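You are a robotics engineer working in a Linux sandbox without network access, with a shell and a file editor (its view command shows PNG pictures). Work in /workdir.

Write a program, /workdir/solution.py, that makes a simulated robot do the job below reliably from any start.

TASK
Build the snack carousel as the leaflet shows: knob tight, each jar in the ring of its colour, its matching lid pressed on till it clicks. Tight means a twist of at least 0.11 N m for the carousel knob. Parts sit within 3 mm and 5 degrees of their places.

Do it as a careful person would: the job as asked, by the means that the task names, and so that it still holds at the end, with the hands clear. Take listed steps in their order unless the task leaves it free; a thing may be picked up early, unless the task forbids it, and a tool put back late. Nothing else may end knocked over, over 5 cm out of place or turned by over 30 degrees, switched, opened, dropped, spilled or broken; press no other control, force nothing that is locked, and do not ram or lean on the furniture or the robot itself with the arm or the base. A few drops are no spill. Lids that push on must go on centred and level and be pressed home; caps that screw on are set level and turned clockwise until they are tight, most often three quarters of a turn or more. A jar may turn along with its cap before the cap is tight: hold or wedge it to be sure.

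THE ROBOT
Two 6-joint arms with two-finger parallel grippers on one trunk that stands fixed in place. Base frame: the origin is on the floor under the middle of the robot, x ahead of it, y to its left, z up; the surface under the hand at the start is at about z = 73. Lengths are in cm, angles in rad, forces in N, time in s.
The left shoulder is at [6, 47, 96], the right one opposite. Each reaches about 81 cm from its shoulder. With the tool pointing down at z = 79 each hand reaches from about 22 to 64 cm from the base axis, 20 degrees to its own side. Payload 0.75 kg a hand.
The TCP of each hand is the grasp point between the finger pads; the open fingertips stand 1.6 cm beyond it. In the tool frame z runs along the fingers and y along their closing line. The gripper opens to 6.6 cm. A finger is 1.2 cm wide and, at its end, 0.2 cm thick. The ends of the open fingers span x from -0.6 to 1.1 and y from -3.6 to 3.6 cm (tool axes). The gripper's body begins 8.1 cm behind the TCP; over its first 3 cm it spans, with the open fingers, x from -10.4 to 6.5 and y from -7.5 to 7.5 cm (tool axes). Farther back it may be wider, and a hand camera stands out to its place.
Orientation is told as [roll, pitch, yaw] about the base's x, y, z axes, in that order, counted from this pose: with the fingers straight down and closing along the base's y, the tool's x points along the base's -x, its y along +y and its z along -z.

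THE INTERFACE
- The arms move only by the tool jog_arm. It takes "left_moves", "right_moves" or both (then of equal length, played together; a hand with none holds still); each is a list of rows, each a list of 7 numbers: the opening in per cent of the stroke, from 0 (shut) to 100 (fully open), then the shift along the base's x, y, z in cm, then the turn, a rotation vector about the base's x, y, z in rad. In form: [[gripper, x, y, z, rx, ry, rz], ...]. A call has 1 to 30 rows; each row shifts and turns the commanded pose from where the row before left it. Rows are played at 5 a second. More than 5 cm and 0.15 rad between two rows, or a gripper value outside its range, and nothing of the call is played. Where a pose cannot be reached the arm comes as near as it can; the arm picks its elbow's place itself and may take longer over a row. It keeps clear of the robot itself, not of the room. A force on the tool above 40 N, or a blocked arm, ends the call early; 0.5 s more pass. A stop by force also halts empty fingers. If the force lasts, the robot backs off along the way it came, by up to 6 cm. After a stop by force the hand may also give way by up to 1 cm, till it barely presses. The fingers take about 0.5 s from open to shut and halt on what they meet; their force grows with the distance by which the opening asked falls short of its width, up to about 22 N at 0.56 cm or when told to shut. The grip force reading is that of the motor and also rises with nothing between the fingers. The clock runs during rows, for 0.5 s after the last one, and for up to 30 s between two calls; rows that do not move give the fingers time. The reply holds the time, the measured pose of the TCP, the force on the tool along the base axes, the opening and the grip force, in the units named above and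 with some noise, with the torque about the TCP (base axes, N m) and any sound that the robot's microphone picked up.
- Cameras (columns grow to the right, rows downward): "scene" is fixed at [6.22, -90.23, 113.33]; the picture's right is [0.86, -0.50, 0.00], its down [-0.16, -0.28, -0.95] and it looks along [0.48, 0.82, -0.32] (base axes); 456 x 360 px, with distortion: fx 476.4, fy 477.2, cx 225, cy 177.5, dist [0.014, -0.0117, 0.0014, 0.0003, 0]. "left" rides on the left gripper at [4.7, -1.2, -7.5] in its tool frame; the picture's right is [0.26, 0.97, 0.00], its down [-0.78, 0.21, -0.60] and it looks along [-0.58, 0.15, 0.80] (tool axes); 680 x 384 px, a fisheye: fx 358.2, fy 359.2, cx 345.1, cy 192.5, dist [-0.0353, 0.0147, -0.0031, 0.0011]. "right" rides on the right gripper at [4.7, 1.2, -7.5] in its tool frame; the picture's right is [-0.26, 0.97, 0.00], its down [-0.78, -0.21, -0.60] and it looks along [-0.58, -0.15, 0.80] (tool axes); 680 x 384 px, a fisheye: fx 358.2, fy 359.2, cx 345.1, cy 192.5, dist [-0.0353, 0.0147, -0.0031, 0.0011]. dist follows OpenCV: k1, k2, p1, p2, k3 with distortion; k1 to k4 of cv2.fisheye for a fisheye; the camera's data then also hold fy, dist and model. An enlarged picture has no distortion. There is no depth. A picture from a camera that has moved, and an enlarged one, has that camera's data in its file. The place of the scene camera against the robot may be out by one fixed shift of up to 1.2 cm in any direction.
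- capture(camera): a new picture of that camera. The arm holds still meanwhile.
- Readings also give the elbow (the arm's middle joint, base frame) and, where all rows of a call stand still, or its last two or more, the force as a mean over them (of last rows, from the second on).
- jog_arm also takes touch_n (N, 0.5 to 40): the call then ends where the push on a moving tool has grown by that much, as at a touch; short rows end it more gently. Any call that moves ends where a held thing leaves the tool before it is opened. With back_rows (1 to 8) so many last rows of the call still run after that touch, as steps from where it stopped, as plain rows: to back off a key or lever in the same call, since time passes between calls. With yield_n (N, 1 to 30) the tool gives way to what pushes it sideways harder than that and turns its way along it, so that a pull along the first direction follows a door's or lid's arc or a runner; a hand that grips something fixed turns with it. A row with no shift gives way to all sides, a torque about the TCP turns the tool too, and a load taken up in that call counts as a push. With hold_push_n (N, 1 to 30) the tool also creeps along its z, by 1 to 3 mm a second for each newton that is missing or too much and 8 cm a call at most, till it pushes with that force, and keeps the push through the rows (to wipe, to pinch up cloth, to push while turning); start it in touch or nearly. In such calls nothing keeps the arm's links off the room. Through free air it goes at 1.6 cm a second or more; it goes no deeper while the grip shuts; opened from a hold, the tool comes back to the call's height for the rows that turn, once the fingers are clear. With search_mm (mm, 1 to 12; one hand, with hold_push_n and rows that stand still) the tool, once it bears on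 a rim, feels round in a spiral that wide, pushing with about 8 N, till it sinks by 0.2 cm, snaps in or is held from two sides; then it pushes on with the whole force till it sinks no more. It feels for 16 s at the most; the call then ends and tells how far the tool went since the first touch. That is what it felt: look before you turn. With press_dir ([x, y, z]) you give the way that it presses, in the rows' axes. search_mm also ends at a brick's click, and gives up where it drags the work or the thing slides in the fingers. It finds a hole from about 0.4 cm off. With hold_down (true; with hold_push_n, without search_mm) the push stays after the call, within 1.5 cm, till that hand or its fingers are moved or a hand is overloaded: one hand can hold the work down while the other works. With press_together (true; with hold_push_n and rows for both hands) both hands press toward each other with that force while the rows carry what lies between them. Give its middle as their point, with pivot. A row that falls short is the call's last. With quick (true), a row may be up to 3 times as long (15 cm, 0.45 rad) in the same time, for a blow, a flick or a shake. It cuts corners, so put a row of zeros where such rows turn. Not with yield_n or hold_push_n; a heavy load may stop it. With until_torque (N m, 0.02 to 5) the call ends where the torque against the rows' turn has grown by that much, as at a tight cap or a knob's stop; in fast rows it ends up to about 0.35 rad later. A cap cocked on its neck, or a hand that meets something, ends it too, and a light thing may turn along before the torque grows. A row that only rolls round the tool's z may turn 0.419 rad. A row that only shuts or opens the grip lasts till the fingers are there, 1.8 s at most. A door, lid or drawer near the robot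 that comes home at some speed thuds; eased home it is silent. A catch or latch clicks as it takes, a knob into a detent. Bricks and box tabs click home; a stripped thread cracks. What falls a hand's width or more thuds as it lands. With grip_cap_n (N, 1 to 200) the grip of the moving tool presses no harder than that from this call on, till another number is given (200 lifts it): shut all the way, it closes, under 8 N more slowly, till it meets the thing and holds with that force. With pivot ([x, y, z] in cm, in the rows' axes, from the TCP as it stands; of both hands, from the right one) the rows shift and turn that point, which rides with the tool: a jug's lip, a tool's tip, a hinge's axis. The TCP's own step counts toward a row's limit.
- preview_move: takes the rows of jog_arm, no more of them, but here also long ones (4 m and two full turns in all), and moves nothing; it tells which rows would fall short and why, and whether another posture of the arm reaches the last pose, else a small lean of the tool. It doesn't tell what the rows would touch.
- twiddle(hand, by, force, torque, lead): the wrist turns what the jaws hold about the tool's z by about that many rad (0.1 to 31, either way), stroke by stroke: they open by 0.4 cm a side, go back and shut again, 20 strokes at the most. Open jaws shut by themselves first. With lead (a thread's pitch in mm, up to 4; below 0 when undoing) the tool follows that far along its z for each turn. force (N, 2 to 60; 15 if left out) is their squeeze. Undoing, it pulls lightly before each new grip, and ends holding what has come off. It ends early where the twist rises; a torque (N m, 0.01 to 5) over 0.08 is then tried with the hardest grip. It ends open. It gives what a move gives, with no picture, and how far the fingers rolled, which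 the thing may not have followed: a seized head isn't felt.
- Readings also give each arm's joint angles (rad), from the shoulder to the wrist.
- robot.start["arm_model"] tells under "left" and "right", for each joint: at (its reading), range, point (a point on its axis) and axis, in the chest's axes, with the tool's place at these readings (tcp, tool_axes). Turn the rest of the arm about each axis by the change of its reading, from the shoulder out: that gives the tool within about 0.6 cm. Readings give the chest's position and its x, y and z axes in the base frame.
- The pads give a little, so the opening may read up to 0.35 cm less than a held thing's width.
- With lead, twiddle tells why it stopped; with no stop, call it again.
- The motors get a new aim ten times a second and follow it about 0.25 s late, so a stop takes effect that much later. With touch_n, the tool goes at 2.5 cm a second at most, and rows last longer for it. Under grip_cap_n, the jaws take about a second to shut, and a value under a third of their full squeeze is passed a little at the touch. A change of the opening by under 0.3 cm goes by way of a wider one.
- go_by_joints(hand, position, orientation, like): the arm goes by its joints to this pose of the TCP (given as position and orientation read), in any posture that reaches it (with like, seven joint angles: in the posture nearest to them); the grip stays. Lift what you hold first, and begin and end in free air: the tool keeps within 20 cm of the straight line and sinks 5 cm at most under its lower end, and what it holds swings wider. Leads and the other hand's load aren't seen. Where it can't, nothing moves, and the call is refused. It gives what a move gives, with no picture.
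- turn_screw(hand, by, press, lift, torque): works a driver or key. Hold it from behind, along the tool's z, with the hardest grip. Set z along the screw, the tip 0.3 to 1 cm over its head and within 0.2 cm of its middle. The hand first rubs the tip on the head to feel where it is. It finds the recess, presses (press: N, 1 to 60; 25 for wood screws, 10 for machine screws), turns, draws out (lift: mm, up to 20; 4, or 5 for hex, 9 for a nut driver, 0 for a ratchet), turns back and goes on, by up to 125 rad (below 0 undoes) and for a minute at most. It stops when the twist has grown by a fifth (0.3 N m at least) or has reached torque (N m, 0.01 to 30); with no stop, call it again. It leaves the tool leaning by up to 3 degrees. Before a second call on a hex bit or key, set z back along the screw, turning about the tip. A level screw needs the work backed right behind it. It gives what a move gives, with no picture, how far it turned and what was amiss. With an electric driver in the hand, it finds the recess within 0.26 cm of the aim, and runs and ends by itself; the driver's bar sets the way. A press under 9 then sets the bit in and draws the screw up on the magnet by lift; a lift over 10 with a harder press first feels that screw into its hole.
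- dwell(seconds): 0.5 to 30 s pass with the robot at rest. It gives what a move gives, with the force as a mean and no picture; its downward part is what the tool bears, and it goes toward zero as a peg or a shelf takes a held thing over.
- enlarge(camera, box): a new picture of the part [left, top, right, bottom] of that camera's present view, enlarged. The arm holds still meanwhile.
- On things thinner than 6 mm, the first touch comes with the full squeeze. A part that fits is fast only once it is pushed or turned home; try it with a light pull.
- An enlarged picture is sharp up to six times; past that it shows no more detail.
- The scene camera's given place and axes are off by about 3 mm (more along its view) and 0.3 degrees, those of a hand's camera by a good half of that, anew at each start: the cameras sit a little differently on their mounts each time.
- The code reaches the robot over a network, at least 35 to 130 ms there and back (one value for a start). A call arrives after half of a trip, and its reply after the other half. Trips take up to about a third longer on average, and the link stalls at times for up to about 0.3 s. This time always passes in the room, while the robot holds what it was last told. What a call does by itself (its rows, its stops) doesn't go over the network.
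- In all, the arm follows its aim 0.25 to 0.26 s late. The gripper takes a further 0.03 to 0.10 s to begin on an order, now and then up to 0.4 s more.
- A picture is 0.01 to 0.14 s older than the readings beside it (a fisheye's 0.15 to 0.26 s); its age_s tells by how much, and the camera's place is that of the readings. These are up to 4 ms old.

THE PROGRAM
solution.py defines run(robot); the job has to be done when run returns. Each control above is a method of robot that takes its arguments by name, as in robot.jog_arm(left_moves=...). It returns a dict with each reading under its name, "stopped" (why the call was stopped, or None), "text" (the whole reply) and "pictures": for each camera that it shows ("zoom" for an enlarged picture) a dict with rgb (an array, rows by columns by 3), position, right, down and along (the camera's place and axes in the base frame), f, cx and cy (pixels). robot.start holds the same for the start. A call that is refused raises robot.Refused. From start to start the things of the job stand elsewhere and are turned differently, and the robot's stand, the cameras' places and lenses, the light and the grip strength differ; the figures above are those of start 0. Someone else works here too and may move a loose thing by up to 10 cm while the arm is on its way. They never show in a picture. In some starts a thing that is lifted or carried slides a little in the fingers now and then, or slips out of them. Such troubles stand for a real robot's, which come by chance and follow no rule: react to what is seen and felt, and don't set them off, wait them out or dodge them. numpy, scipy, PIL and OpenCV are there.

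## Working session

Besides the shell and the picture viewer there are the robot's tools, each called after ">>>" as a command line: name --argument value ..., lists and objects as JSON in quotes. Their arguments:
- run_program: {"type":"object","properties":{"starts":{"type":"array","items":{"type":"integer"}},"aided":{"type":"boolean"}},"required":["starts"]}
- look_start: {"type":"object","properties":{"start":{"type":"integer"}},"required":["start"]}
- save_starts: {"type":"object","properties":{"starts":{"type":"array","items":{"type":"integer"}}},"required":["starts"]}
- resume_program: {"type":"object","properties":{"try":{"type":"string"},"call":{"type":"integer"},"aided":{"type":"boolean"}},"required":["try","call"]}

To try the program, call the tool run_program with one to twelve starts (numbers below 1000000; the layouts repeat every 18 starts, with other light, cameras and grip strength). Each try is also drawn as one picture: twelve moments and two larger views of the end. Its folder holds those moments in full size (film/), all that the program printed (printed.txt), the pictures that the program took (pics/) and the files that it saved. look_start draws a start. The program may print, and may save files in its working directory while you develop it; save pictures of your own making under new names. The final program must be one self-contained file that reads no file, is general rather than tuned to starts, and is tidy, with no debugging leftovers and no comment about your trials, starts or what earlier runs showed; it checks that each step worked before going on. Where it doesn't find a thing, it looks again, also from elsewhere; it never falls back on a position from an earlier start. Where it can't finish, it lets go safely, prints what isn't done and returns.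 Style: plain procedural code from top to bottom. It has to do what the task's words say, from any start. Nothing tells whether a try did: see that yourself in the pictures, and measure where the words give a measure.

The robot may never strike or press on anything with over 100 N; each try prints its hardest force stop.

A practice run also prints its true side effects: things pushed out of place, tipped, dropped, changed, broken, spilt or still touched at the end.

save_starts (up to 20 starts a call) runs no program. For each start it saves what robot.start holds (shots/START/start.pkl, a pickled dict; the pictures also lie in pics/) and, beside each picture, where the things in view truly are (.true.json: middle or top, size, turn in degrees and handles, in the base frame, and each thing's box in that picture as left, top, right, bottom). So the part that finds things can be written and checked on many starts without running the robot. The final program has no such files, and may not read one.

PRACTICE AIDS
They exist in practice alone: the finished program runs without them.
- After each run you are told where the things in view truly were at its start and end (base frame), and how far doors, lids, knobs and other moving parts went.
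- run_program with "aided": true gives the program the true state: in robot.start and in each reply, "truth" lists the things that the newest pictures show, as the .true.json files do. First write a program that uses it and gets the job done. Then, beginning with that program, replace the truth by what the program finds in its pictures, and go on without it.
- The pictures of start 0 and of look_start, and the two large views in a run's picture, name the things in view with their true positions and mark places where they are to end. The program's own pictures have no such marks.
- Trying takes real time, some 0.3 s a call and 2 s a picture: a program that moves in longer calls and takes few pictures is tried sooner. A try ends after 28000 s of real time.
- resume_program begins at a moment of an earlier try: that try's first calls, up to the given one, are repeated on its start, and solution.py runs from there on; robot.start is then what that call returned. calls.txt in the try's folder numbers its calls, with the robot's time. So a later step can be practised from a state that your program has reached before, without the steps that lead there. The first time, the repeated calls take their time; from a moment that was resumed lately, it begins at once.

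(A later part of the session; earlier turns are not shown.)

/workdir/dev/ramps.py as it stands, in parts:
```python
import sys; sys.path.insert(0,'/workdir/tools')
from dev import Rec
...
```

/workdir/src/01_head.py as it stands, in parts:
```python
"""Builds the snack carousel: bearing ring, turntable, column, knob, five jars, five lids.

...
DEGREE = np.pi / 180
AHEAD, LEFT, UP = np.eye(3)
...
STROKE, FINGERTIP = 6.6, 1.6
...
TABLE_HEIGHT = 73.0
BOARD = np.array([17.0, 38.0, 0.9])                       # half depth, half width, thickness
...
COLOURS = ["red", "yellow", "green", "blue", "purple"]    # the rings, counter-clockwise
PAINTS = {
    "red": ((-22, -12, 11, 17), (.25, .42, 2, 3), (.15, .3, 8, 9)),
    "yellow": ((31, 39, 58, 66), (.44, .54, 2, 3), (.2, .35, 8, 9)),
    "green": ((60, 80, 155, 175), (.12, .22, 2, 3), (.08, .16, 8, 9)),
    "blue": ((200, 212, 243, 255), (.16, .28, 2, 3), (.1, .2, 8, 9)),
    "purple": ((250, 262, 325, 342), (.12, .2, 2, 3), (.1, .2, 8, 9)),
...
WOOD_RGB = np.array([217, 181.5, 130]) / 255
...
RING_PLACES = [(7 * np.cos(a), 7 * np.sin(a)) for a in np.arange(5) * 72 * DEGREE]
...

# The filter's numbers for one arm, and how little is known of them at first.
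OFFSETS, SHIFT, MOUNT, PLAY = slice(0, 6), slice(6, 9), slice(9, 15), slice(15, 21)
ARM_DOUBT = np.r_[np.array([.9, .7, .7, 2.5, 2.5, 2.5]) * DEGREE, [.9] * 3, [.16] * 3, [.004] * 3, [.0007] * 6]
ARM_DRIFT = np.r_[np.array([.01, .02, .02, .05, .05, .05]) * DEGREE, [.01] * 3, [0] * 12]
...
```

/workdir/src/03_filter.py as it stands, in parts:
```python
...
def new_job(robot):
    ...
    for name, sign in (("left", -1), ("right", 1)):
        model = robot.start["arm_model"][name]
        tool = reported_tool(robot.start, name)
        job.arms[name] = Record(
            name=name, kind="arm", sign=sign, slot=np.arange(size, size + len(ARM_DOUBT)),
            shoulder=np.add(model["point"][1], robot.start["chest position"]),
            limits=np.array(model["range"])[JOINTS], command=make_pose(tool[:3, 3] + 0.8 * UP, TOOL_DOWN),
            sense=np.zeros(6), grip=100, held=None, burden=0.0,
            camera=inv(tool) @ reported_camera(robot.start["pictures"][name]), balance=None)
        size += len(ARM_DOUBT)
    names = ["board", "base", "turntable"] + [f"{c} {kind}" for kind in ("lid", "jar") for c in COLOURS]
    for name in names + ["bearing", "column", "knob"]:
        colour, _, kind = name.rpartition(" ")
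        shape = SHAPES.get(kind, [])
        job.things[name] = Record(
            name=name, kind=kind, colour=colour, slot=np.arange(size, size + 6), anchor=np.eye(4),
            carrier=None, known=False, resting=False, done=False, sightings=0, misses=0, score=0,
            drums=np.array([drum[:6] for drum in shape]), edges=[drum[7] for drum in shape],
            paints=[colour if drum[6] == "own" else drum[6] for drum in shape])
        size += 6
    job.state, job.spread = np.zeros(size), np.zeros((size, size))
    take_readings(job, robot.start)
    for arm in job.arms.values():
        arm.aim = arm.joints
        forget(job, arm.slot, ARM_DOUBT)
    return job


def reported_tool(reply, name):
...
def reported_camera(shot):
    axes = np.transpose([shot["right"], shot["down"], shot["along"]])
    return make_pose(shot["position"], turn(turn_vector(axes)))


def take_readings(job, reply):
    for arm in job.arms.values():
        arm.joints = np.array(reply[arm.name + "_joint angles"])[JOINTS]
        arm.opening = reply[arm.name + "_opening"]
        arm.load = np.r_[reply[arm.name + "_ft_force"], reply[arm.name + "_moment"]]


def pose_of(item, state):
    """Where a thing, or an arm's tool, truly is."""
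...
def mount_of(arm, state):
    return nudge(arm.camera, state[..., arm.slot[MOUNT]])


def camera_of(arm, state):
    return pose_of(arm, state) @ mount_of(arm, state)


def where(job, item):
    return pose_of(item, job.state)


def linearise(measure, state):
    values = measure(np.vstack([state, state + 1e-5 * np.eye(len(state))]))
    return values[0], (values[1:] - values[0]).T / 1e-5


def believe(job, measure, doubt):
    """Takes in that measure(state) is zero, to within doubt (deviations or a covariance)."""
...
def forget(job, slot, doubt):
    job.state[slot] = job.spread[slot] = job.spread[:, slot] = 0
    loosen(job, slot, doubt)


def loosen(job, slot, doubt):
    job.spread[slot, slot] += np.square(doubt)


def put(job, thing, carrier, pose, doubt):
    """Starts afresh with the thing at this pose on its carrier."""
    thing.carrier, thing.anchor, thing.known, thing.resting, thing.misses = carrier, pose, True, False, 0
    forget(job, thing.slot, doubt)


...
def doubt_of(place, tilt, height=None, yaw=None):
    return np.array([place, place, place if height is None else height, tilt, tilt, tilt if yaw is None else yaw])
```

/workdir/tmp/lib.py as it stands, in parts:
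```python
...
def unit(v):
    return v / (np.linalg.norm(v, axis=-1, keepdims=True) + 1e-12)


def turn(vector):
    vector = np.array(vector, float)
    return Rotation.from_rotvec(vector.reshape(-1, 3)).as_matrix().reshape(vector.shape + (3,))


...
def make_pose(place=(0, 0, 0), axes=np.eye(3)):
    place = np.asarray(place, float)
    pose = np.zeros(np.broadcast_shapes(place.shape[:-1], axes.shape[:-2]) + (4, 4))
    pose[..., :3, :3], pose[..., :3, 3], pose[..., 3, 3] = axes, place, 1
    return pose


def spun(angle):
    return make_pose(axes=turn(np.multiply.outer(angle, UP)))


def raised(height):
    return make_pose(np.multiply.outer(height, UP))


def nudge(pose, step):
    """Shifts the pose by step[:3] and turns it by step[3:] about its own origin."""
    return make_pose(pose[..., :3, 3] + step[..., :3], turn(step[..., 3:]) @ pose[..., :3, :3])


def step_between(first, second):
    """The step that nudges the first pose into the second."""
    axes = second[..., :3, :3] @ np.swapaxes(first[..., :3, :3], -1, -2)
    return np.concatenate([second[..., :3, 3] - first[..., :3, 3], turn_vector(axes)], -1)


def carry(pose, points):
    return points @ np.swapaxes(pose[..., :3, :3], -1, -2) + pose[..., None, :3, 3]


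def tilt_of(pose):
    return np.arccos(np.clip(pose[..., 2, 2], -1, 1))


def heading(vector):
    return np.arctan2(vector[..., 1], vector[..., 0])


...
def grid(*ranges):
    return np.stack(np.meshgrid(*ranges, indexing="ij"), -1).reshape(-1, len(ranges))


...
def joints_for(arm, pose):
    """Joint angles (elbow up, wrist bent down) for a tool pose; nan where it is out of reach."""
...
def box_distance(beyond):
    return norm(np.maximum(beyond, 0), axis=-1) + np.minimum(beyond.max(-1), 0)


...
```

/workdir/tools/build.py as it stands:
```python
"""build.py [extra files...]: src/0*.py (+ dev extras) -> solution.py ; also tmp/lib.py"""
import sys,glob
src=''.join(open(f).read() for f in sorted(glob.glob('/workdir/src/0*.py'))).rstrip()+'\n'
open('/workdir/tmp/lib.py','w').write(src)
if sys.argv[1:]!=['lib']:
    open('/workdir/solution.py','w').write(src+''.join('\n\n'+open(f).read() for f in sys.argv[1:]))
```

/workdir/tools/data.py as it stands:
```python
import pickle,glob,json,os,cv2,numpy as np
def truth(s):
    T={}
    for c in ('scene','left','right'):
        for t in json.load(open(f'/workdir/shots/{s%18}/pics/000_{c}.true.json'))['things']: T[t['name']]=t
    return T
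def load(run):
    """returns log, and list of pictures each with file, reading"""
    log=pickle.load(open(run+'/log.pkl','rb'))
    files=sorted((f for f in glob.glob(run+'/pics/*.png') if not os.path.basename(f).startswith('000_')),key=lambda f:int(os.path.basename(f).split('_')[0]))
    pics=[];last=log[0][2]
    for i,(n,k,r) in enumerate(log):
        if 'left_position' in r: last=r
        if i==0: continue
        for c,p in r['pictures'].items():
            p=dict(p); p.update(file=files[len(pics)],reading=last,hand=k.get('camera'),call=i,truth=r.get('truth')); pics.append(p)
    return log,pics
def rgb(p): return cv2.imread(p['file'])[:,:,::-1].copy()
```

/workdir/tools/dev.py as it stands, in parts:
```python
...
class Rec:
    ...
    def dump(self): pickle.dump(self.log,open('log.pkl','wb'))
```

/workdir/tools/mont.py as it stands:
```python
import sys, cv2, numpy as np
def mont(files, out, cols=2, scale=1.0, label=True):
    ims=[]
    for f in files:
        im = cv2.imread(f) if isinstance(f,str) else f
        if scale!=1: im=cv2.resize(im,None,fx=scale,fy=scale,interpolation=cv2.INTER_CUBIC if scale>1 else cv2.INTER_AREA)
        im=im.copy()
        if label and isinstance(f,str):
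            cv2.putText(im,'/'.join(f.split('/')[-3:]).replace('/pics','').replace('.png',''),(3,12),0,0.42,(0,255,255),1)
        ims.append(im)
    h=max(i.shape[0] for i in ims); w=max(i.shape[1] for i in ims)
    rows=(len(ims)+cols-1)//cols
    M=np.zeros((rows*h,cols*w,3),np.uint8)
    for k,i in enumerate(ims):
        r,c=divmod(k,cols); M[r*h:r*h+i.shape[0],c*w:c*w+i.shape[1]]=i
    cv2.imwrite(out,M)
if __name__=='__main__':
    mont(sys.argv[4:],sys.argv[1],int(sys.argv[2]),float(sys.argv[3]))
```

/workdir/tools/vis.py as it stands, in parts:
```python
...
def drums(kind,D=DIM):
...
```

View /workdir/tmp/a.png

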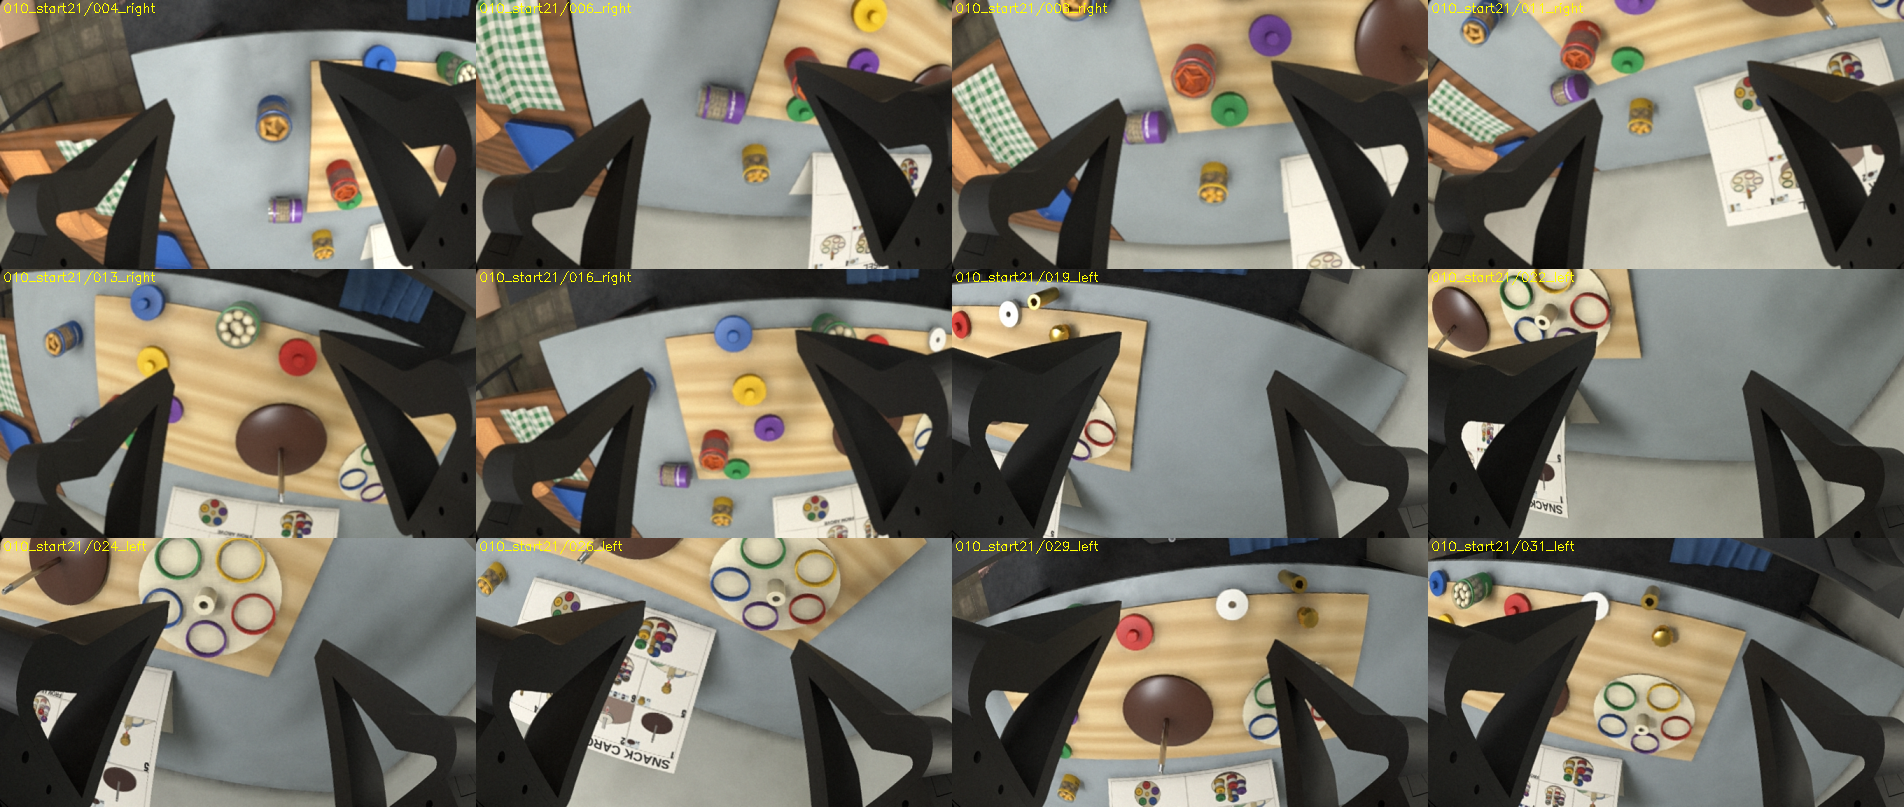

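```bash
cd /workdir && cat > src/04_vision.py <<'EOF'
# ---------------------------------------------------------------- pictures
# Points, rays and poses are in the camera's frame here.

def new_picture(job, arm, shot):
    rgb = shot["rgb"].astype(np.float32) / 255
    if arm.balance is None:
        hue, saturation, value = cv2.split(cv2.cvtColor(rgb, cv2.COLOR_RGB2HSV))
        wood = (hue > 18) & (hue < 58) & (saturation > 0.28) & (saturation < 0.6) & (value > 0.45)
        if wood.mean() > 0.05:
            arm.balance = WOOD_RGB / np.median(rgb[wood], 0)
    balanced = cv2.GaussianBlur(rgb, (0, 0), 0.6) * np.float32(1 if arm.balance is None else arm.balance)
    hue, saturation, value = cv2.split(cv2.cvtColor(balanced, cv2.COLOR_RGB2HSV))
    channels = (np.where(hue > 340, hue - 360, hue), saturation, value)
    paints = [np.prod([np.clip(np.minimum((channel - a) / (b - a), (d - channel) / (d - c)), 0, 1)
                       for channel, (a, b, c, d) in zip(channels, limits)], 0) for limits in PAINTS.values()]
    picture = Record(arm=arm, focal=np.array([shot["f"], shot["fy"]]), centre=np.array([shot["cx"], shot["cy"]]),
                     lens=np.r_[np.array(shot["dist"])[::-1], 1], size=np.array(value.shape[::-1]), value=value,
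                     smooth=cv2.GaussianBlur(np.sqrt(rgb), (0, 0), 0.7), paints=np.array(paints))
    rays = rays_through(picture, grid(*[np.arange(1.5, length, 4) for length in picture.size]))
    covered = behind_fingers(job, arm, 100 * rays).reshape(picture.size // 4).T
    picture.open = ~np.kron(covered, np.ones((4, 4), bool))
    picture.open[:3] = picture.open[-3:] = picture.open[:, :3] = picture.open[:, -3:] = False
    return picture


def project(picture, points):
    out = np.hypot(points[..., 0], points[..., 1]) + 1e-9
    angle = np.arctan2(out, points[..., 2])
    scale = angle * np.polyval(picture.lens, angle * angle) / out
    return points[..., :2] * scale[..., None] * picture.focal + picture.centre


def rays_through(picture, pixels):
    flat = (pixels - picture.centre) / picture.focal
    angle = bent = norm(flat, axis=-1, keepdims=True)
    for _ in range(4):
        angle = bent / np.polyval(picture.lens, angle * angle)
    return np.concatenate([unit(flat) * np.sin(angle), np.cos(angle)], -1)


def cells_of(picture, points):
    pixels = np.clip(project(picture, points) + 0.5, 0, picture.size - 1).astype(int)
    return pixels[..., 1], pixels[..., 0]


def behind_fingers(job, arm, points, margin=0.1):
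    """Whether a finger, taken as a wedge with five faces, hides each point."""
    mount = mount_of(arm, job.state)
    x, y, z = np.vstack([mount[:3, 3], carry(mount, points)]).T
    back = FINGERTIP - z
    covered = np.zeros(len(points), bool)
    for side in (-1, 1):
        out = side * y - arm.opening / 2
        beyond = np.array([-back, .104 * back - out, out - .51 - .4 * back,
                           -.13 - .37 * back - x, x - .76 - .23 * back]) - margin
        eye, change = beyond[:, :1], beyond[:, 1:] - beyond[:, :1] + 1e-12
        enter = np.where(change < 0, -eye / change, 0).max(0)
        leave = np.where(change > 0, -eye / change, 1).min(0)
        covered |= np.maximum(enter, 0) < np.minimum(leave, 1)
    return covered


def cast(thing, pose, rays, grow=0.0):
    """How far each ray goes till it meets each drum of the thing; inf where it misses."""
    eye, rays = inv(pose)[:3, 3], rays @ pose[:3, :3] + 1e-9
    x, y, outer, inner, low, high = thing.drums.T[..., None]
    flat = rays[:, 0] ** 2 + rays[:, 1] ** 2
    middle = ((x - eye[0]) * rays[:, 0] + (y - eye[1]) * rays[:, 1]) / flat
    miss = (x - eye[0]) ** 2 + (y - eye[1]) ** 2 - middle ** 2 * flat
    through, hollow = (np.sqrt(np.maximum(radius ** 2 - miss, 0) / flat)
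                       for radius in (outer + grow, np.maximum(inner - grow, 0) * (inner > 0)))
    ends = (low - grow - eye[2]) / rays[:, 2], (high + grow - eye[2]) / rays[:, 2]
    enter = np.maximum(np.minimum(*ends), middle - through)
    enter = np.where(np.abs(enter - middle) < hollow, middle + hollow, enter)
    return np.where((0 < enter) & (enter < np.minimum(np.maximum(*ends), middle + through)), enter, np.inf)


def seen_pose(picture, thing, state):
    return inv(camera_of(picture.arm, state)) @ pose_of(thing, state)


def others_in(job, picture, thing):
    to_camera = inv(camera_of(picture.arm, job.state))
    return [(other, to_camera @ where(job, other)) for other in job.things.values()
            if other.known and not other.misses and other is not thing and other.kind != "board"]


def behind(others, points, grow=0.1):
    covered = np.zeros(len(points), bool)
    for other, pose in others:
        covered |= cast(other, pose, unit(points), grow).min(0) < norm(points, axis=1)
    return covered


def size_of(thing):
    """Radius and height."""
    return (BOARD[0], 0) if thing.kind == "board" else (thing.drums[:, 2].max(), thing.drums[:, 5].max())


def marks_of(thing, pose):
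    """Points on and round the thing, the paint that each concerns, and whether it should have it."""
    numbers = list(PAINTS)
    if thing.kind == "board":
        points = grid(np.arange(-21, 22, 2.8), np.arange(-42, 43, 2.8), [0])
        inside = (np.abs(points) < BOARD).all(1)
        return carry(pose, points), np.full(len(points), numbers.index("wood")), inside
    radius, height = size_of(thing)
    height = 2 if thing.kind == "base" else height
    middle = pose[:3, 3] + pose[:3, 2] * height / 2
    count = 56 if thing.kind == "turntable" else 24
    angles = np.linspace(-1.25, 1.25, count) * np.arcsin(min(np.hypot(radius, height / 2) / norm(middle), 0.85))
    across = unit(np.cross(middle, [0.1, 1, 0]))
    rays = turn(grid(angles, angles) @ [across, np.cross(unit(middle), across)]) @ unit(middle)
    depths = cast(thing, pose, rays)
    hit = np.isfinite(depths.min(0))
    paint = np.array([numbers.index(name) + 1 if name else 0 for name in thing.paints])[depths.argmin(0)] * hit
    nearby = cv2.dilate(paint.reshape(count, count).astype(np.uint8), np.ones((5, 5))).ravel()
    keep = (paint > 0) | ((nearby > 0) & (hit == (thing.kind == "turntable")))
    points = rays * np.where(hit, depths.min(0), norm(middle))[:, None]
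    return points[keep], np.where(paint > 0, paint, nearby)[keep] - 1, paint[keep] > 0


def match_paint(picture, others, thing, pose, spread, rounds=4):
    """Tries poses round this one. Gives the best, how well its paints agree and how much of it shows."""
    points, paint, inside = marks_of(thing, pose)
    unhidden = ~behind(others, points, 0)
    draw = np.random.default_rng(0)
    best = np.zeros(6)
    for _ in range(rounds):
        steps = np.vstack([np.zeros(6), best, draw.multivariate_normal(best, spread, 130, check_valid="ignore")])
        rows, columns = cells_of(picture, carry(nudge(pose, steps) @ inv(pose), points))
        shown, painted = picture.open[rows, columns] & unhidden, picture.paints[paint, rows, columns]
        on, off = shown & inside, shown & ~inside
        scores = (painted * on).sum(1) / (on.sum(1) + 0.05 * inside.sum() + 1)
        scores -= (painted * off).sum(1) / (off.sum(1) + 1)
        order = np.argsort(-scores, kind="stable")
        best, spread = steps[order[0]], 0.8 * np.cov(steps[order[:14]].T) + 0.08 * spread
    dim, bright = np.percentile(np.r_[picture.value[rows, columns][order[0], on[order[0]]], 1], [30, 80])
    return Record(pose=nudge(pose, best), score=scores[order[0]], gain=scores[order[0]] - scores[0],
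                  shown=on[[0, order[0]]].sum(1).min() / (inside.sum() + 1), evenness=dim / bright)


def segments(ends, gap):
    """Points and directions along straight edges."""
    points = [np.linspace(a, b, int(norm(b - a) / gap) + 3)[1:-1] for a, b in ends]
    directions = [np.tile(unit(b - a), (len(run), 1)) for run, (a, b) in zip(points, ends)]
    return np.vstack(points), np.vstack(directions)


def outline(picture, thing, pose):
    """Points and directions along the edges of the thing that face the camera, in its own frame."""
    eye = inv(pose)[:3, 3]
    if thing.kind == "board":
        corners = np.array([[1, 1, 0], [-1, 1, 0], [-1, -1, 0], [1, -1, 0], [1, 1, 0]]) * BOARD
        return segments([(a, b) for a, b in zip(corners, corners[1:]) if (a + b) @ (eye - a) < 0], 0.8)
    if thing.kind == "arm":
        corners = np.array([[-2.05, .55, -3.6], [-.133, .01, 1.6], [.8, .58, 1.4], [1.79, 2.32, -3.2]])
        corners = (corners + thing.opening / 2 * LEFT) * [[[1, 1, 1]], [[1, -1, 1]]]
        return segments(corners.reshape(4, 2, 3), 0.2)
    points, directions = [np.zeros((0, 3))], [np.zeros((0, 3))]
    for (x, y, outer, inner, low, high), edges in zip(thing.drums, thing.edges):
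        near = heading(eye - [x, y, 0])
        half = np.arccos(min(1, outer / np.hypot(eye[0] - x, eye[1] - y)))
        gap = max(4 * norm(eye - [x, y, high]) / picture.focal[0], outer / 14)
        for key, radius, height, first, last in (
                ("t", outer, high, -np.pi, np.pi), ("b", outer, low, -half, half),
                ("h", inner, high, -1.2, 1.2 if "f" in edges else 5), ("f", inner, low, 2, 2 * np.pi - 2)):
            if key in edges:
                a = near + np.arange(first + gap / radius / 2, last, gap / radius)
                points.append(np.c_[x + radius * np.cos(a), y + radius * np.sin(a), height + 0 * a])
                directions.append(np.c_[-np.sin(a), np.cos(a), 0 * a])
        for a in (near - half, near + half) if "s" in edges and half > 0 else ():
            heights = np.arange(low + gap / 2, high, 1.4 * gap)
            points.append(grid([x + outer * np.cos(a)], [y + outer * np.sin(a)], heights))
            directions.append(np.tile(UP, (len(heights), 1)))
    points, directions = np.vstack(points), np.vstack(directions)
    shown = ~behind([(thing, pose)], carry(pose, points), -0.02)
    return points[shown], directions[shown]


def find_edges(picture, points, directions, reach):
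    """Looks across the outline at each point: the edge's offset in pixels, its strength, pixels per cm."""
    pixels = project(picture, points)
    along = unit(project(picture, points + 0.01 * directions) - pixels)
    across = along[:, ::-1] * [-1, 1]
    steps = np.arange(-np.ceil(reach) - 1.5, np.ceil(reach) + 1.6, 0.5)
    profile = 0
    for shift in (-1.3, 0, 1.3):
        spots = np.float32((pixels + shift * along)[:, None] + steps[:, None] * across[:, None])
        profile += cv2.remap(picture.smooth, spots, None, cv2.INTER_LINEAR, borderMode=cv2.BORDER_REPLICATE) / 3
    slope = norm(profile[:, 2:] - profile[:, :-2], axis=2)
    trio = np.array([slope[:, :-2], slope[:, 1:-1], slope[:, 2:]])
    peaks = trio[1] * ((trio[1] >= trio[0]) & (trio[1] > trio[2]))
    best = np.argmax(np.sqrt(peaks) * np.exp(-1.2 * (steps[2:-2] / reach) ** 2), 1)
    before, peak, after = trio[:, np.arange(len(best)), best]
    offsets = steps[2:-2][best] + np.clip((before - after) / np.minimum(before - 2 * peak + after, -1e-9), -1, 1) / 4
    rates = np.transpose([((project(picture, points + 0.01 * axis) - pixels) * across).sum(1) for axis in np.eye(3)])
    return offsets, np.clip((peaks[np.arange(len(best)), best] - 0.012) / 0.035, 0, 1), 100 * rates


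def fit_outline(job, picture, others, thing, pose, expected, spread, reach):
    """Draws the thing's outline from this pose onto the picture's edges, held by what is expected."""
    firmness = inv(spread + 1e-9 * np.eye(6))
    blur = np.hypot(0.6, 0.03 * picture.focal[0] / max(norm(pose[:3, 3]), 8))
    for width in np.r_[np.geomspace(max(reach, 3 * blur), 3 * blur, 4), 3 * blur]:
        points, directions = outline(picture, thing, pose)
        points, directions = carry(pose, points), directions @ pose[:3, :3].T
        pixels = project(picture, points)
        shown = ((pixels > 4) & (pixels < picture.size - 5)).all(1)
        if thing.kind != "arm":
            shown &= ~behind(others, points) & ~behind_fingers(job, picture.arm, points)
        if shown.sum() < 14:
            return None
        offsets, strength, rates = find_edges(picture, points[shown], directions[shown], width)
        slope = np.c_[rates, np.cross(points[shown] - pose[:3, 3], rates)]
        step = np.zeros(6)
        for _ in range(5):
            agreement = strength / (1 + ((offsets - slope @ step) / (0.45 * width)) ** 2) ** 2
            weighted = slope.T * agreement * min(1, 25 / shown.sum()) / blur ** 2
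            step = np.linalg.solve(weighted @ slope + firmness,
                                   weighted @ offsets + firmness @ step_between(pose, expected))
        pose = nudge(pose, step)
    values, vectors = np.linalg.eigh(weighted @ slope + 1e-6 * np.eye(6))
    scale = (vectors * np.sqrt(values)).T
    rest = vectors.T @ weighted @ (offsets - slope @ step) / np.sqrt(values)
    off = scale @ step_between(pose, expected) - rest
    return Record(pose=pose, scale=scale, rest=rest, score=agreement.mean(), shown=shown.mean(),
                  surprise=off @ inv(scale @ spread @ scale.T + np.eye(6)) @ off)


def expect(job, picture, thing):
    """Where the camera should see the thing, and the covariance of that."""
    pose = seen_pose(picture, thing, job.state)
    slope = linearise(lambda state: step_between(pose, seen_pose(picture, thing, state)), job.state)[1]
    return pose, slope @ job.spread @ slope.T


def take_in(job, picture, thing, fit):
    believe(job, lambda state: step_between(fit.pose, seen_pose(picture, thing, state)) @ fit.scale.T - fit.rest, 1)


def turned_spread(axes, doubt):
    both = np.kron(np.eye(2), axes)
    return both * np.square(doubt) @ both.T


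EOF
cat > src/04b_finding.py <<'EOF'
# ---------------------------------------------------------- finding things

def beyond_board(job, place):
    """How far outside the board's edge a place lies, and the way outward."""
    board = where(job, job.things["board"])
    local = (inv(board) @ np.r_[place, 1])[:2]
    beyond = np.abs(local) - BOARD[:2]
    outward = np.sign(local) * (np.maximum(beyond, 0) + 1e-3 * (beyond == beyond.max()))
    return box_distance(beyond), board[:3, :2] @ unit(outward)


def stances(job, thing, place):
    """The poses in which the thing can stand at this place, each with its doubt."""
    beyond, outward = beyond_board(job, place)
    radius = thing.drums[0, 2]
    near_edge = -2 < beyond < radius + 1.5
    doubt = doubt_of(1.5, 0.1, 0.4, 0.1) if near_edge else doubt_of(1.5, 0.005, 0.05, 0.1)
    poses = []
    if beyond < 1.2:
        poses.append(make_pose([*place[:2], TABLE_HEIGHT + BOARD[2]]))
    if beyond > radius - 1.2:
        poses.append(make_pose([*place[:2], TABLE_HEIGHT]))
    if near_edge and 2 < radius < 5:
        slant = BOARD[2] / (radius + np.clip(beyond, 0, radius))
        poses.append(make_pose([*place[:2], TABLE_HEIGHT + radius * slant], turn(slant * np.cross(UP, outward))))
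    return [(pose, doubt) for pose in poses]


def lying_stances(job, thing, place):
    radius, height = size_of(thing)
    floor = TABLE_HEIGHT + BOARD[2] * (beyond_board(job, place)[0] < 0)
    on_side = make_pose(axes=turn(np.pi / 2 * LEFT)) @ raised(-height / 2)
    return [(make_pose([*place[:2], floor + radius]) @ spun(angle) @ on_side, doubt_of(1.5, 0.05, 0.2, 0.4))
            for angle in np.arange(6) * np.pi / 3]


def patches(job, picture, paint, height, least_area):
    """Where, at this height over the table, patches of a paint lie that no known thing explains."""
    mask = (picture.paints[list(PAINTS).index(paint)] > 0.5) & picture.open
    mask = cv2.morphologyEx(mask.astype(np.uint8), cv2.MORPH_CLOSE, np.ones((5, 5)))
    _, _, stats, middles = cv2.connectedComponentsWithStats(mask)
    camera = camera_of(picture.arm, job.state)
    rays = rays_through(picture, middles[1:])
    distances = (camera[2, 3] - TABLE_HEIGHT - 0.6 - height) / np.maximum(-rays @ camera[2, :3], 0.01)
    places = carry(camera, rays * distances[:, None])
    areas = stats[1:, cv2.CC_STAT_AREA] * (distances / picture.focal[0]) ** 2
    keep = (areas > least_area) & (np.abs(places[:, :2] - [52, 0]) < [34, 61]).all(1)
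    keep &= ~behind([pair for pair in others_in(job, picture, None) if size_of(pair[0])[0] < 5], 200 * rays, 0)
    return places[keep][np.argsort(-areas[keep])[:4]]


def guesses(job, picture, thing, lying):
    """Poses in the room, with their doubts, where the thing might be."""
    if thing.kind == "turntable":
        rings = [(np.r_[spot, 0], place) for spot, colour in zip(RING_PLACES, COLOURS)
                 for place in patches(job, picture, colour, 1, 1)]
        found = []
        for i, (spot, place) in enumerate(rings):
            for other_spot, other_place in rings[:i]:
                if abs(norm(place - other_place) / (norm(spot - other_spot) + 1e-6) - 1) < 0.2:
                    yaw = spun(heading(place - other_place) - heading(spot - other_spot))
                    middle = (place + other_place - yaw[:3, :3] @ (spot + other_spot)) / 2
                    votes = sum(max(2.5 - norm(middle + yaw[:3, :3] @ s - p), 0) for s, p in rings)
                    found += [(votes, pose @ yaw, doubt) for pose, doubt in stances(job, thing, middle)]
        return [guess[1:] for guess in sorted(found, key=lambda guess: -guess[0])[:2]]
    height = {"jar": 3, "column": 3, "knob": 2}.get(thing.kind, 1)
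    places = patches(job, picture, thing.paints[0], height, 40 if thing.kind == "base" else 2)
    return [guess for place in places for guess in (lying_stances if lying else stances)(job, thing, place)]


def try_guess(job, picture, thing, pose, doubt):
    """Fits the thing near a guessed pose. Gives the fit with its worth, or None."""
    to_camera = inv(camera_of(picture.arm, job.state))
    others = others_in(job, picture, thing)
    spread = turned_spread(to_camera[:3, :3], np.maximum(doubt, doubt_of(0.4, 0.015)))
    match = match_paint(picture, others, thing, to_camera @ pose, spread)
    if match.score < 0.3 or match.shown < 0.55:
        return None
    fit = fit_outline(job, picture, others, thing, match.pose, match.pose, spread, 4)
    if fit:
        fit.thing, fit.guess, fit.doubt, fit.match = thing, pose, doubt, match
        fit.worth = match.score * fit.score
    return fit


def search(job, picture, things, lying=False):
    """Looks for these things all over the picture, and takes in those that are plainly there."""
    fits = [try_guess(job, picture, thing, *guess) for thing in things
            for guess in guesses(job, picture, thing, lying)]
    found = []
    for fit in sorted(filter(None, fits), key=lambda fit: -fit.worth):
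        taken = any(other.thing is fit.thing or norm((other.pose - fit.pose)[:3, 3]) < 4 for other in found)
        if fit.worth > LEAST_WORTH[fit.thing.kind] and not taken:
            pose = fit.guess.copy()
            pose[:2, 3] = (camera_of(picture.arm, job.state) @ fit.pose)[:2, 3]
            put(job, fit.thing, None, pose, fit.doubt)
            take_in(job, picture, fit.thing, fit)
            found.append(fit)
    return [fit.thing.name for fit in found]


def track(job, picture, thing):
    """Finds a known thing near where it should be. Tells whether it did; None if it is not in view."""
    expected, spread = expect(job, picture, thing)
    if expected[2, 3] < 0.2 * norm(expected[:3, 3]) and size_of(thing)[0] < 5:
        return None
    others = others_in(job, picture, thing)
    is_board = thing.kind == "board"
    match = match_paint(picture, others, thing, expected, 2 * spread + np.diag(doubt_of(0.4, 0, 0.1) ** 2),
                        8 if is_board else 3)
    if match.shown < (0.08 if is_board else 0.25):
        return None
    if match.score < 0.25:
        return False if match.shown > 0.55 else None
    start = match.pose if match.gain > 0.08 else expected
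    fit = fit_outline(job, picture, others, thing, start, expected, spread, 12 if is_board else 5)
    if not fit:
        return None
    if (fit.surprise > 25 or fit.score < 0.3) and not is_board:
        slack = doubt_of(0.5, 0.05)
        fit = fit_outline(job, picture, others, thing, match.pose, expected, spread + np.diag(slack ** 2), 5)
        if not fit or match.shown < 0.55 or fit.score * match.score < LEAST_WORTH[thing.kind]:
            return None
        loosen(job, thing.slot, slack)
        thing.resting = False
    if fit.score < 0.3:
        return None
    take_in(job, picture, thing, fit)
    return True


def note_rest(job, thing):
    """A thing that stands clear of the board's edge is level, on the board or on the table."""
    pose = where(job, thing)
    beyond = beyond_board(job, pose[:3, 3])[0]
    if tilt_of(pose) < 0.12 and not -1.2 < beyond < thing.drums[0, 2] + 0.5:
        floor = TABLE_HEIGHT + BOARD[2] * (beyond < 0)
        if abs(pose[2, 3] - floor) < 0.6:
            believe(job, lambda state: pose_of(thing, state)[..., [0, 1, 2], [2, 2, 3]] - [0, 0, floor],
                    [0.002, 0.002, 0.03])
            thing.resting = True


def study(job, arm, shot, wanted=()):
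    """Takes in a picture, and looks in it for those of the wanted things that are not where they were."""
    joints = joints_for(arm, reported_camera(shot) @ inv(arm.camera))
    if np.abs(joints - arm.joints).max() < 0.02:
        arm.joints = joints
    forget(job, arm.slot[PLAY], ARM_DOUBT[PLAY])
    loosen(job, arm.slot, ARM_DRIFT)
    picture = new_picture(job, arm, shot)
    if arm.opening > STROKE - 0.05:
        expected, spread = expect(job, picture, arm)
        fit = fit_outline(job, picture, [], arm, expected, expected, spread, 100 * np.sqrt(spread[0, 0]))
        if fit and fit.score > 0.6:
            take_in(job, picture, arm, fit)
    seen = []
    for thing in job.things.values():
        found = track(job, picture, thing) if thing.known else None
        if found is not None:
            thing.misses = 0 if found else thing.misses + 1
            seen += [thing.name] * found
    for kinds, lying in ((["base", "turntable"], False), (["lid", "jar"], False),
                         (["bearing", "column", "knob"], False), (["jar", "column", "knob"], True)):
        seen += search(job, picture, [thing for thing in wanted if thing.kind in kinds
                                      and (thing.misses or not thing.known)], lying)
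    for thing in map(job.things.get, seen):
        thing.sightings += 1
        if thing.carrier is None and not thing.resting:
            note_rest(job, thing)
    return seen


def look(job, arm, wanted=()):
    """Takes a picture with this hand's camera. Gives the names of the things seen."""
    return study(job, arm, job.robot.capture(camera=arm.name)["pictures"][arm.name], wanted)


EOF
python3 - <<'EOF'
p='/workdir/src/01_head.py';s=open(p).read()
s=s.replace("""
# The filter's numbers""","""LEAST_WORTH = {"base": .3, "turntable": .25, "bearing": .35, "column": .3, "knob": .3, "jar": .25, "lid": .4}

# The filter's numbers""");open(p,'w').write(s)
p='/workdir/src/03_filter.py';s=open(p).read()
s=s.replace("""        forget(job, arm.slot, ARM_DOUBT)
""","""        forget(job, arm.slot, ARM_DOUBT)
    put(job, job.things["board"], None, make_pose([44, 0, TABLE_HEIGHT + BOARD[2]]), doubt_of(6, 0, 0, 0.08))
    job.things["board"].resting = True
""");open(p,'w').write(s)
EOF
cat > tools/show.py <<'EOF'
import sys; sys.path[:0]=['/workdir/tools','/workdir/tmp']
import numpy as np,cv2,pickle,time
import lib; from lib import *
from data import load,rgb,truth
from mont import mont
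np.set_printoptions(precision=2,suppress=True,linewidth=220)
def short(n): return n.replace('carousel ','').replace(' snack','').replace('jar lid','lid').replace(' ring','')
def true_things(s): return {short(n):t for n,t in truth(s).items()}
def middle(job,t):
    T=where(job,t);h={'knob':3.3,'lid':2.7,'base':14.2,'board':-.9,'bearing':.9,'turntable':3.9}.get(t.kind) or size_of(t)[1];return T[:3,3]+T[:3,2]*h/2
def overlay(job,arm,shot,seen=(),sc=1):
    pic=new_picture(job,arm,shot);im=shot['rgb'][:,:,::-1].copy();e=cv2.morphologyEx(pic.open.astype(np.uint8),cv2.MORPH_GRADIENT,np.ones((2,2)))>0;im[e]=im[e]//2+[64,64,0]
    im=cv2.resize(im,None,fx=sc,fy=sc,interpolation=cv2.INTER_CUBIC)
    for t in job.things.values():
        if not t.known: continue
        T=seen_pose(pic,t,job.state);X=carry(T,outline(pic,t,T)[0]);X=X[(X[:,2]>0)&~behind(others_in(job,pic,t),X,0)&~behind_fingers(job,arm,X,0)]
        for u in project(pic,X): cv2.circle(im,tuple(np.clip(np.round((u+.5)*sc-.5),-9,9999).astype(int)),0 if sc<1.6 else 1,(255,0,255) if t.name in seen else (0,0,255) if t.misses else (255,255,0),-1)
    return im
def errors(job,TT):
    N=[n for n,t in job.things.items() if t.known and n in TT and t.carrier is None];A=np.array([middle(job,job.things[n]) for n in N]);B=np.array([TT[n]['centre'] for n in N]);w=np.ones(len(N))
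    for i in range(8):
        a=np.average(A,0,w);b=np.average(B,0,w);z=((B-b)[:,:2]@[1,1j]*np.conj((A-a)[:,:2]@[1,1j])*w).sum();E=(A-a)@spun(np.angle(z))[:3,:3].T+[b[0],b[1],a[2]]-B;w=1/(.04+(E**2).sum(1))
    return dict(zip(N,E))
EOF
cat > tools/survey_test.py <<'EOF'
from show import *
import glob
verbose='-v' in sys.argv;C=[]
for run in [a for a in sys.argv[1:] if a[0]!='-']:
    s=int(run.split('start')[1]);log,pics=load(run);TT=true_things(s);job=new_job(Record(start=log[0][2]));ims=[];t0=time.time()
    tg=try_guess
    def spy(job,picture,thing,pose,doubt):
        f=tg(job,picture,thing,pose,doubt)
        if f:
            T=camera_of(picture.arm,job.state)@f.pose;c=T[:3,3]+T[:3,2]*size_of(thing)[1]/2;b=where(job,job.things['board']);c=(inv(b)@np.r_[c,1])[:2]+TT['board']['centre'][:2]
            near=min(TT,key=lambda n:norm(c-TT[n]['centre'][:2]) if n!='board' else 99);d=norm(c-TT[near]['centre'][:2])
            C.append(dict(s=s,i=i,name=thing.name,kind=thing.kind,near=near if d<5 else '-',good=near==thing.name and d<2 and (tilt_of(T)>1)==(TT[near]['tilt']>50),m=f.match.score,e=f.score,even=f.match.evenness,shown=f.match.shown,lying=tilt_of(T)>1,dist=norm(f.pose[:3,3]),worth=f.worth))
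        return f
    lib.try_guess=spy
    for i in ([5,4,3,2,1,0,11,10,8,6] if '010_' in run else list(range(0,26,4))+list(range(43,69,4))):
        p=dict(pics[i],rgb=rgb(pics[i]));arm=job.arms[p['hand']];take_readings(job,p['reading'])
        seen=study(job,arm,p,job.things.values());ims.append(overlay(job,arm,p,seen))
    E=errors(job,TT)
    print(run,'%.0fs'%(time.time()-t0),'unknown',[n for n,t in job.things.items() if not t.known],'median err',np.median(np.abs(list(E.values())),0))
    for n,e in E.items():
        t=job.things[n];tl=tilt_of(where(job,t))/DEGREE
        if verbose or norm(e)>.25 or abs(tl-TT[n]['tilt'])>2.5 or t.misses: print('   ',n,e,'tilt %.0f/%d'%(tl,TT[n]['tilt']),t.sightings,t.misses)
    if verbose:
        for a in job.arms.values(): print(job.state[a.slot[:6]]/DEGREE,job.state[a.slot[6:12]],np.sqrt(np.diag(job.spread))[a.slot[:6]]/DEGREE,np.sqrt(np.diag(job.spread))[a.slot[6:12]])
    mont(ims,f'tmp/s{s}.png',3,.92)
pickle.dump(C,open(f'tmp/cand{s}.pkl','wb'))
EOF
python3 tools/build.py lib; OMP_NUM_THREADS=1 python3 tools/survey_test.py -v runs/010_start21
```

```text
runs/010_start21 8s unknown [] median err [0.09 0.11 0.05]
    board [-0.1  -0.04  0.05] tilt 0/0 10 0
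    base [-0.01  0.12  0.03] tilt 0/0 4 0
    turntable [-0.01  0.1   0.06] tilt 0/0 4 0
    red lid [-0.07  0.13  0.04] tilt 0/0 4 0
    yellow lid [-0.04 -0.04  0.04] tilt 0/0 2 0
    green lid [ 0.06 -0.07  0.02] tilt 0/0 5 0
    blue lid [-0.16 -0.04  0.12] tilt 5/0 4 0
    purple lid [ 0.02 -0.04  0.05] tilt 0/0 5 0
    red jar [ 0.11 -0.1   0.02] tilt 0/0 5 0
    yellow jar [ 0.22 -0.11 -0.  ] tilt 0/0 6 0
    green jar [-0.07  0.04  0.27] tilt 1/0 4 0
    blue jar [-18.32  59.56  -0.88] tilt 94/0 2 0
    purple jar [ 0.12 -0.24 -0.12] tilt 89/90 5 0
    bearing [-0.06  0.18  0.01] tilt 0/0 2 0
    column [0.91 0.11 0.09] tilt 19/0 3 0
    knob [  5.48 -71.91  -0.85] tilt 0/0 1 0
[ 1.72  0.12 -0.66  0.08 -3.1   2.81] [-0.39 -0.27 -0.37  0.03 -0.14 -0.12] [0.35 0.19 0.53 0.14 0.55 0.17] [0.46 0.37 0.3  0.02 0.03 0.03]
[-0.15  0.77 -0.24 -4.91  0.74 -1.02] [-1.57 -0.32  0.57 -0.06 -0.19 -0.17] [0.33 0.18 0.26 0.09 0.24 0.12] [0.39 0.36 0.14 0.01 0.02 0.02]
```

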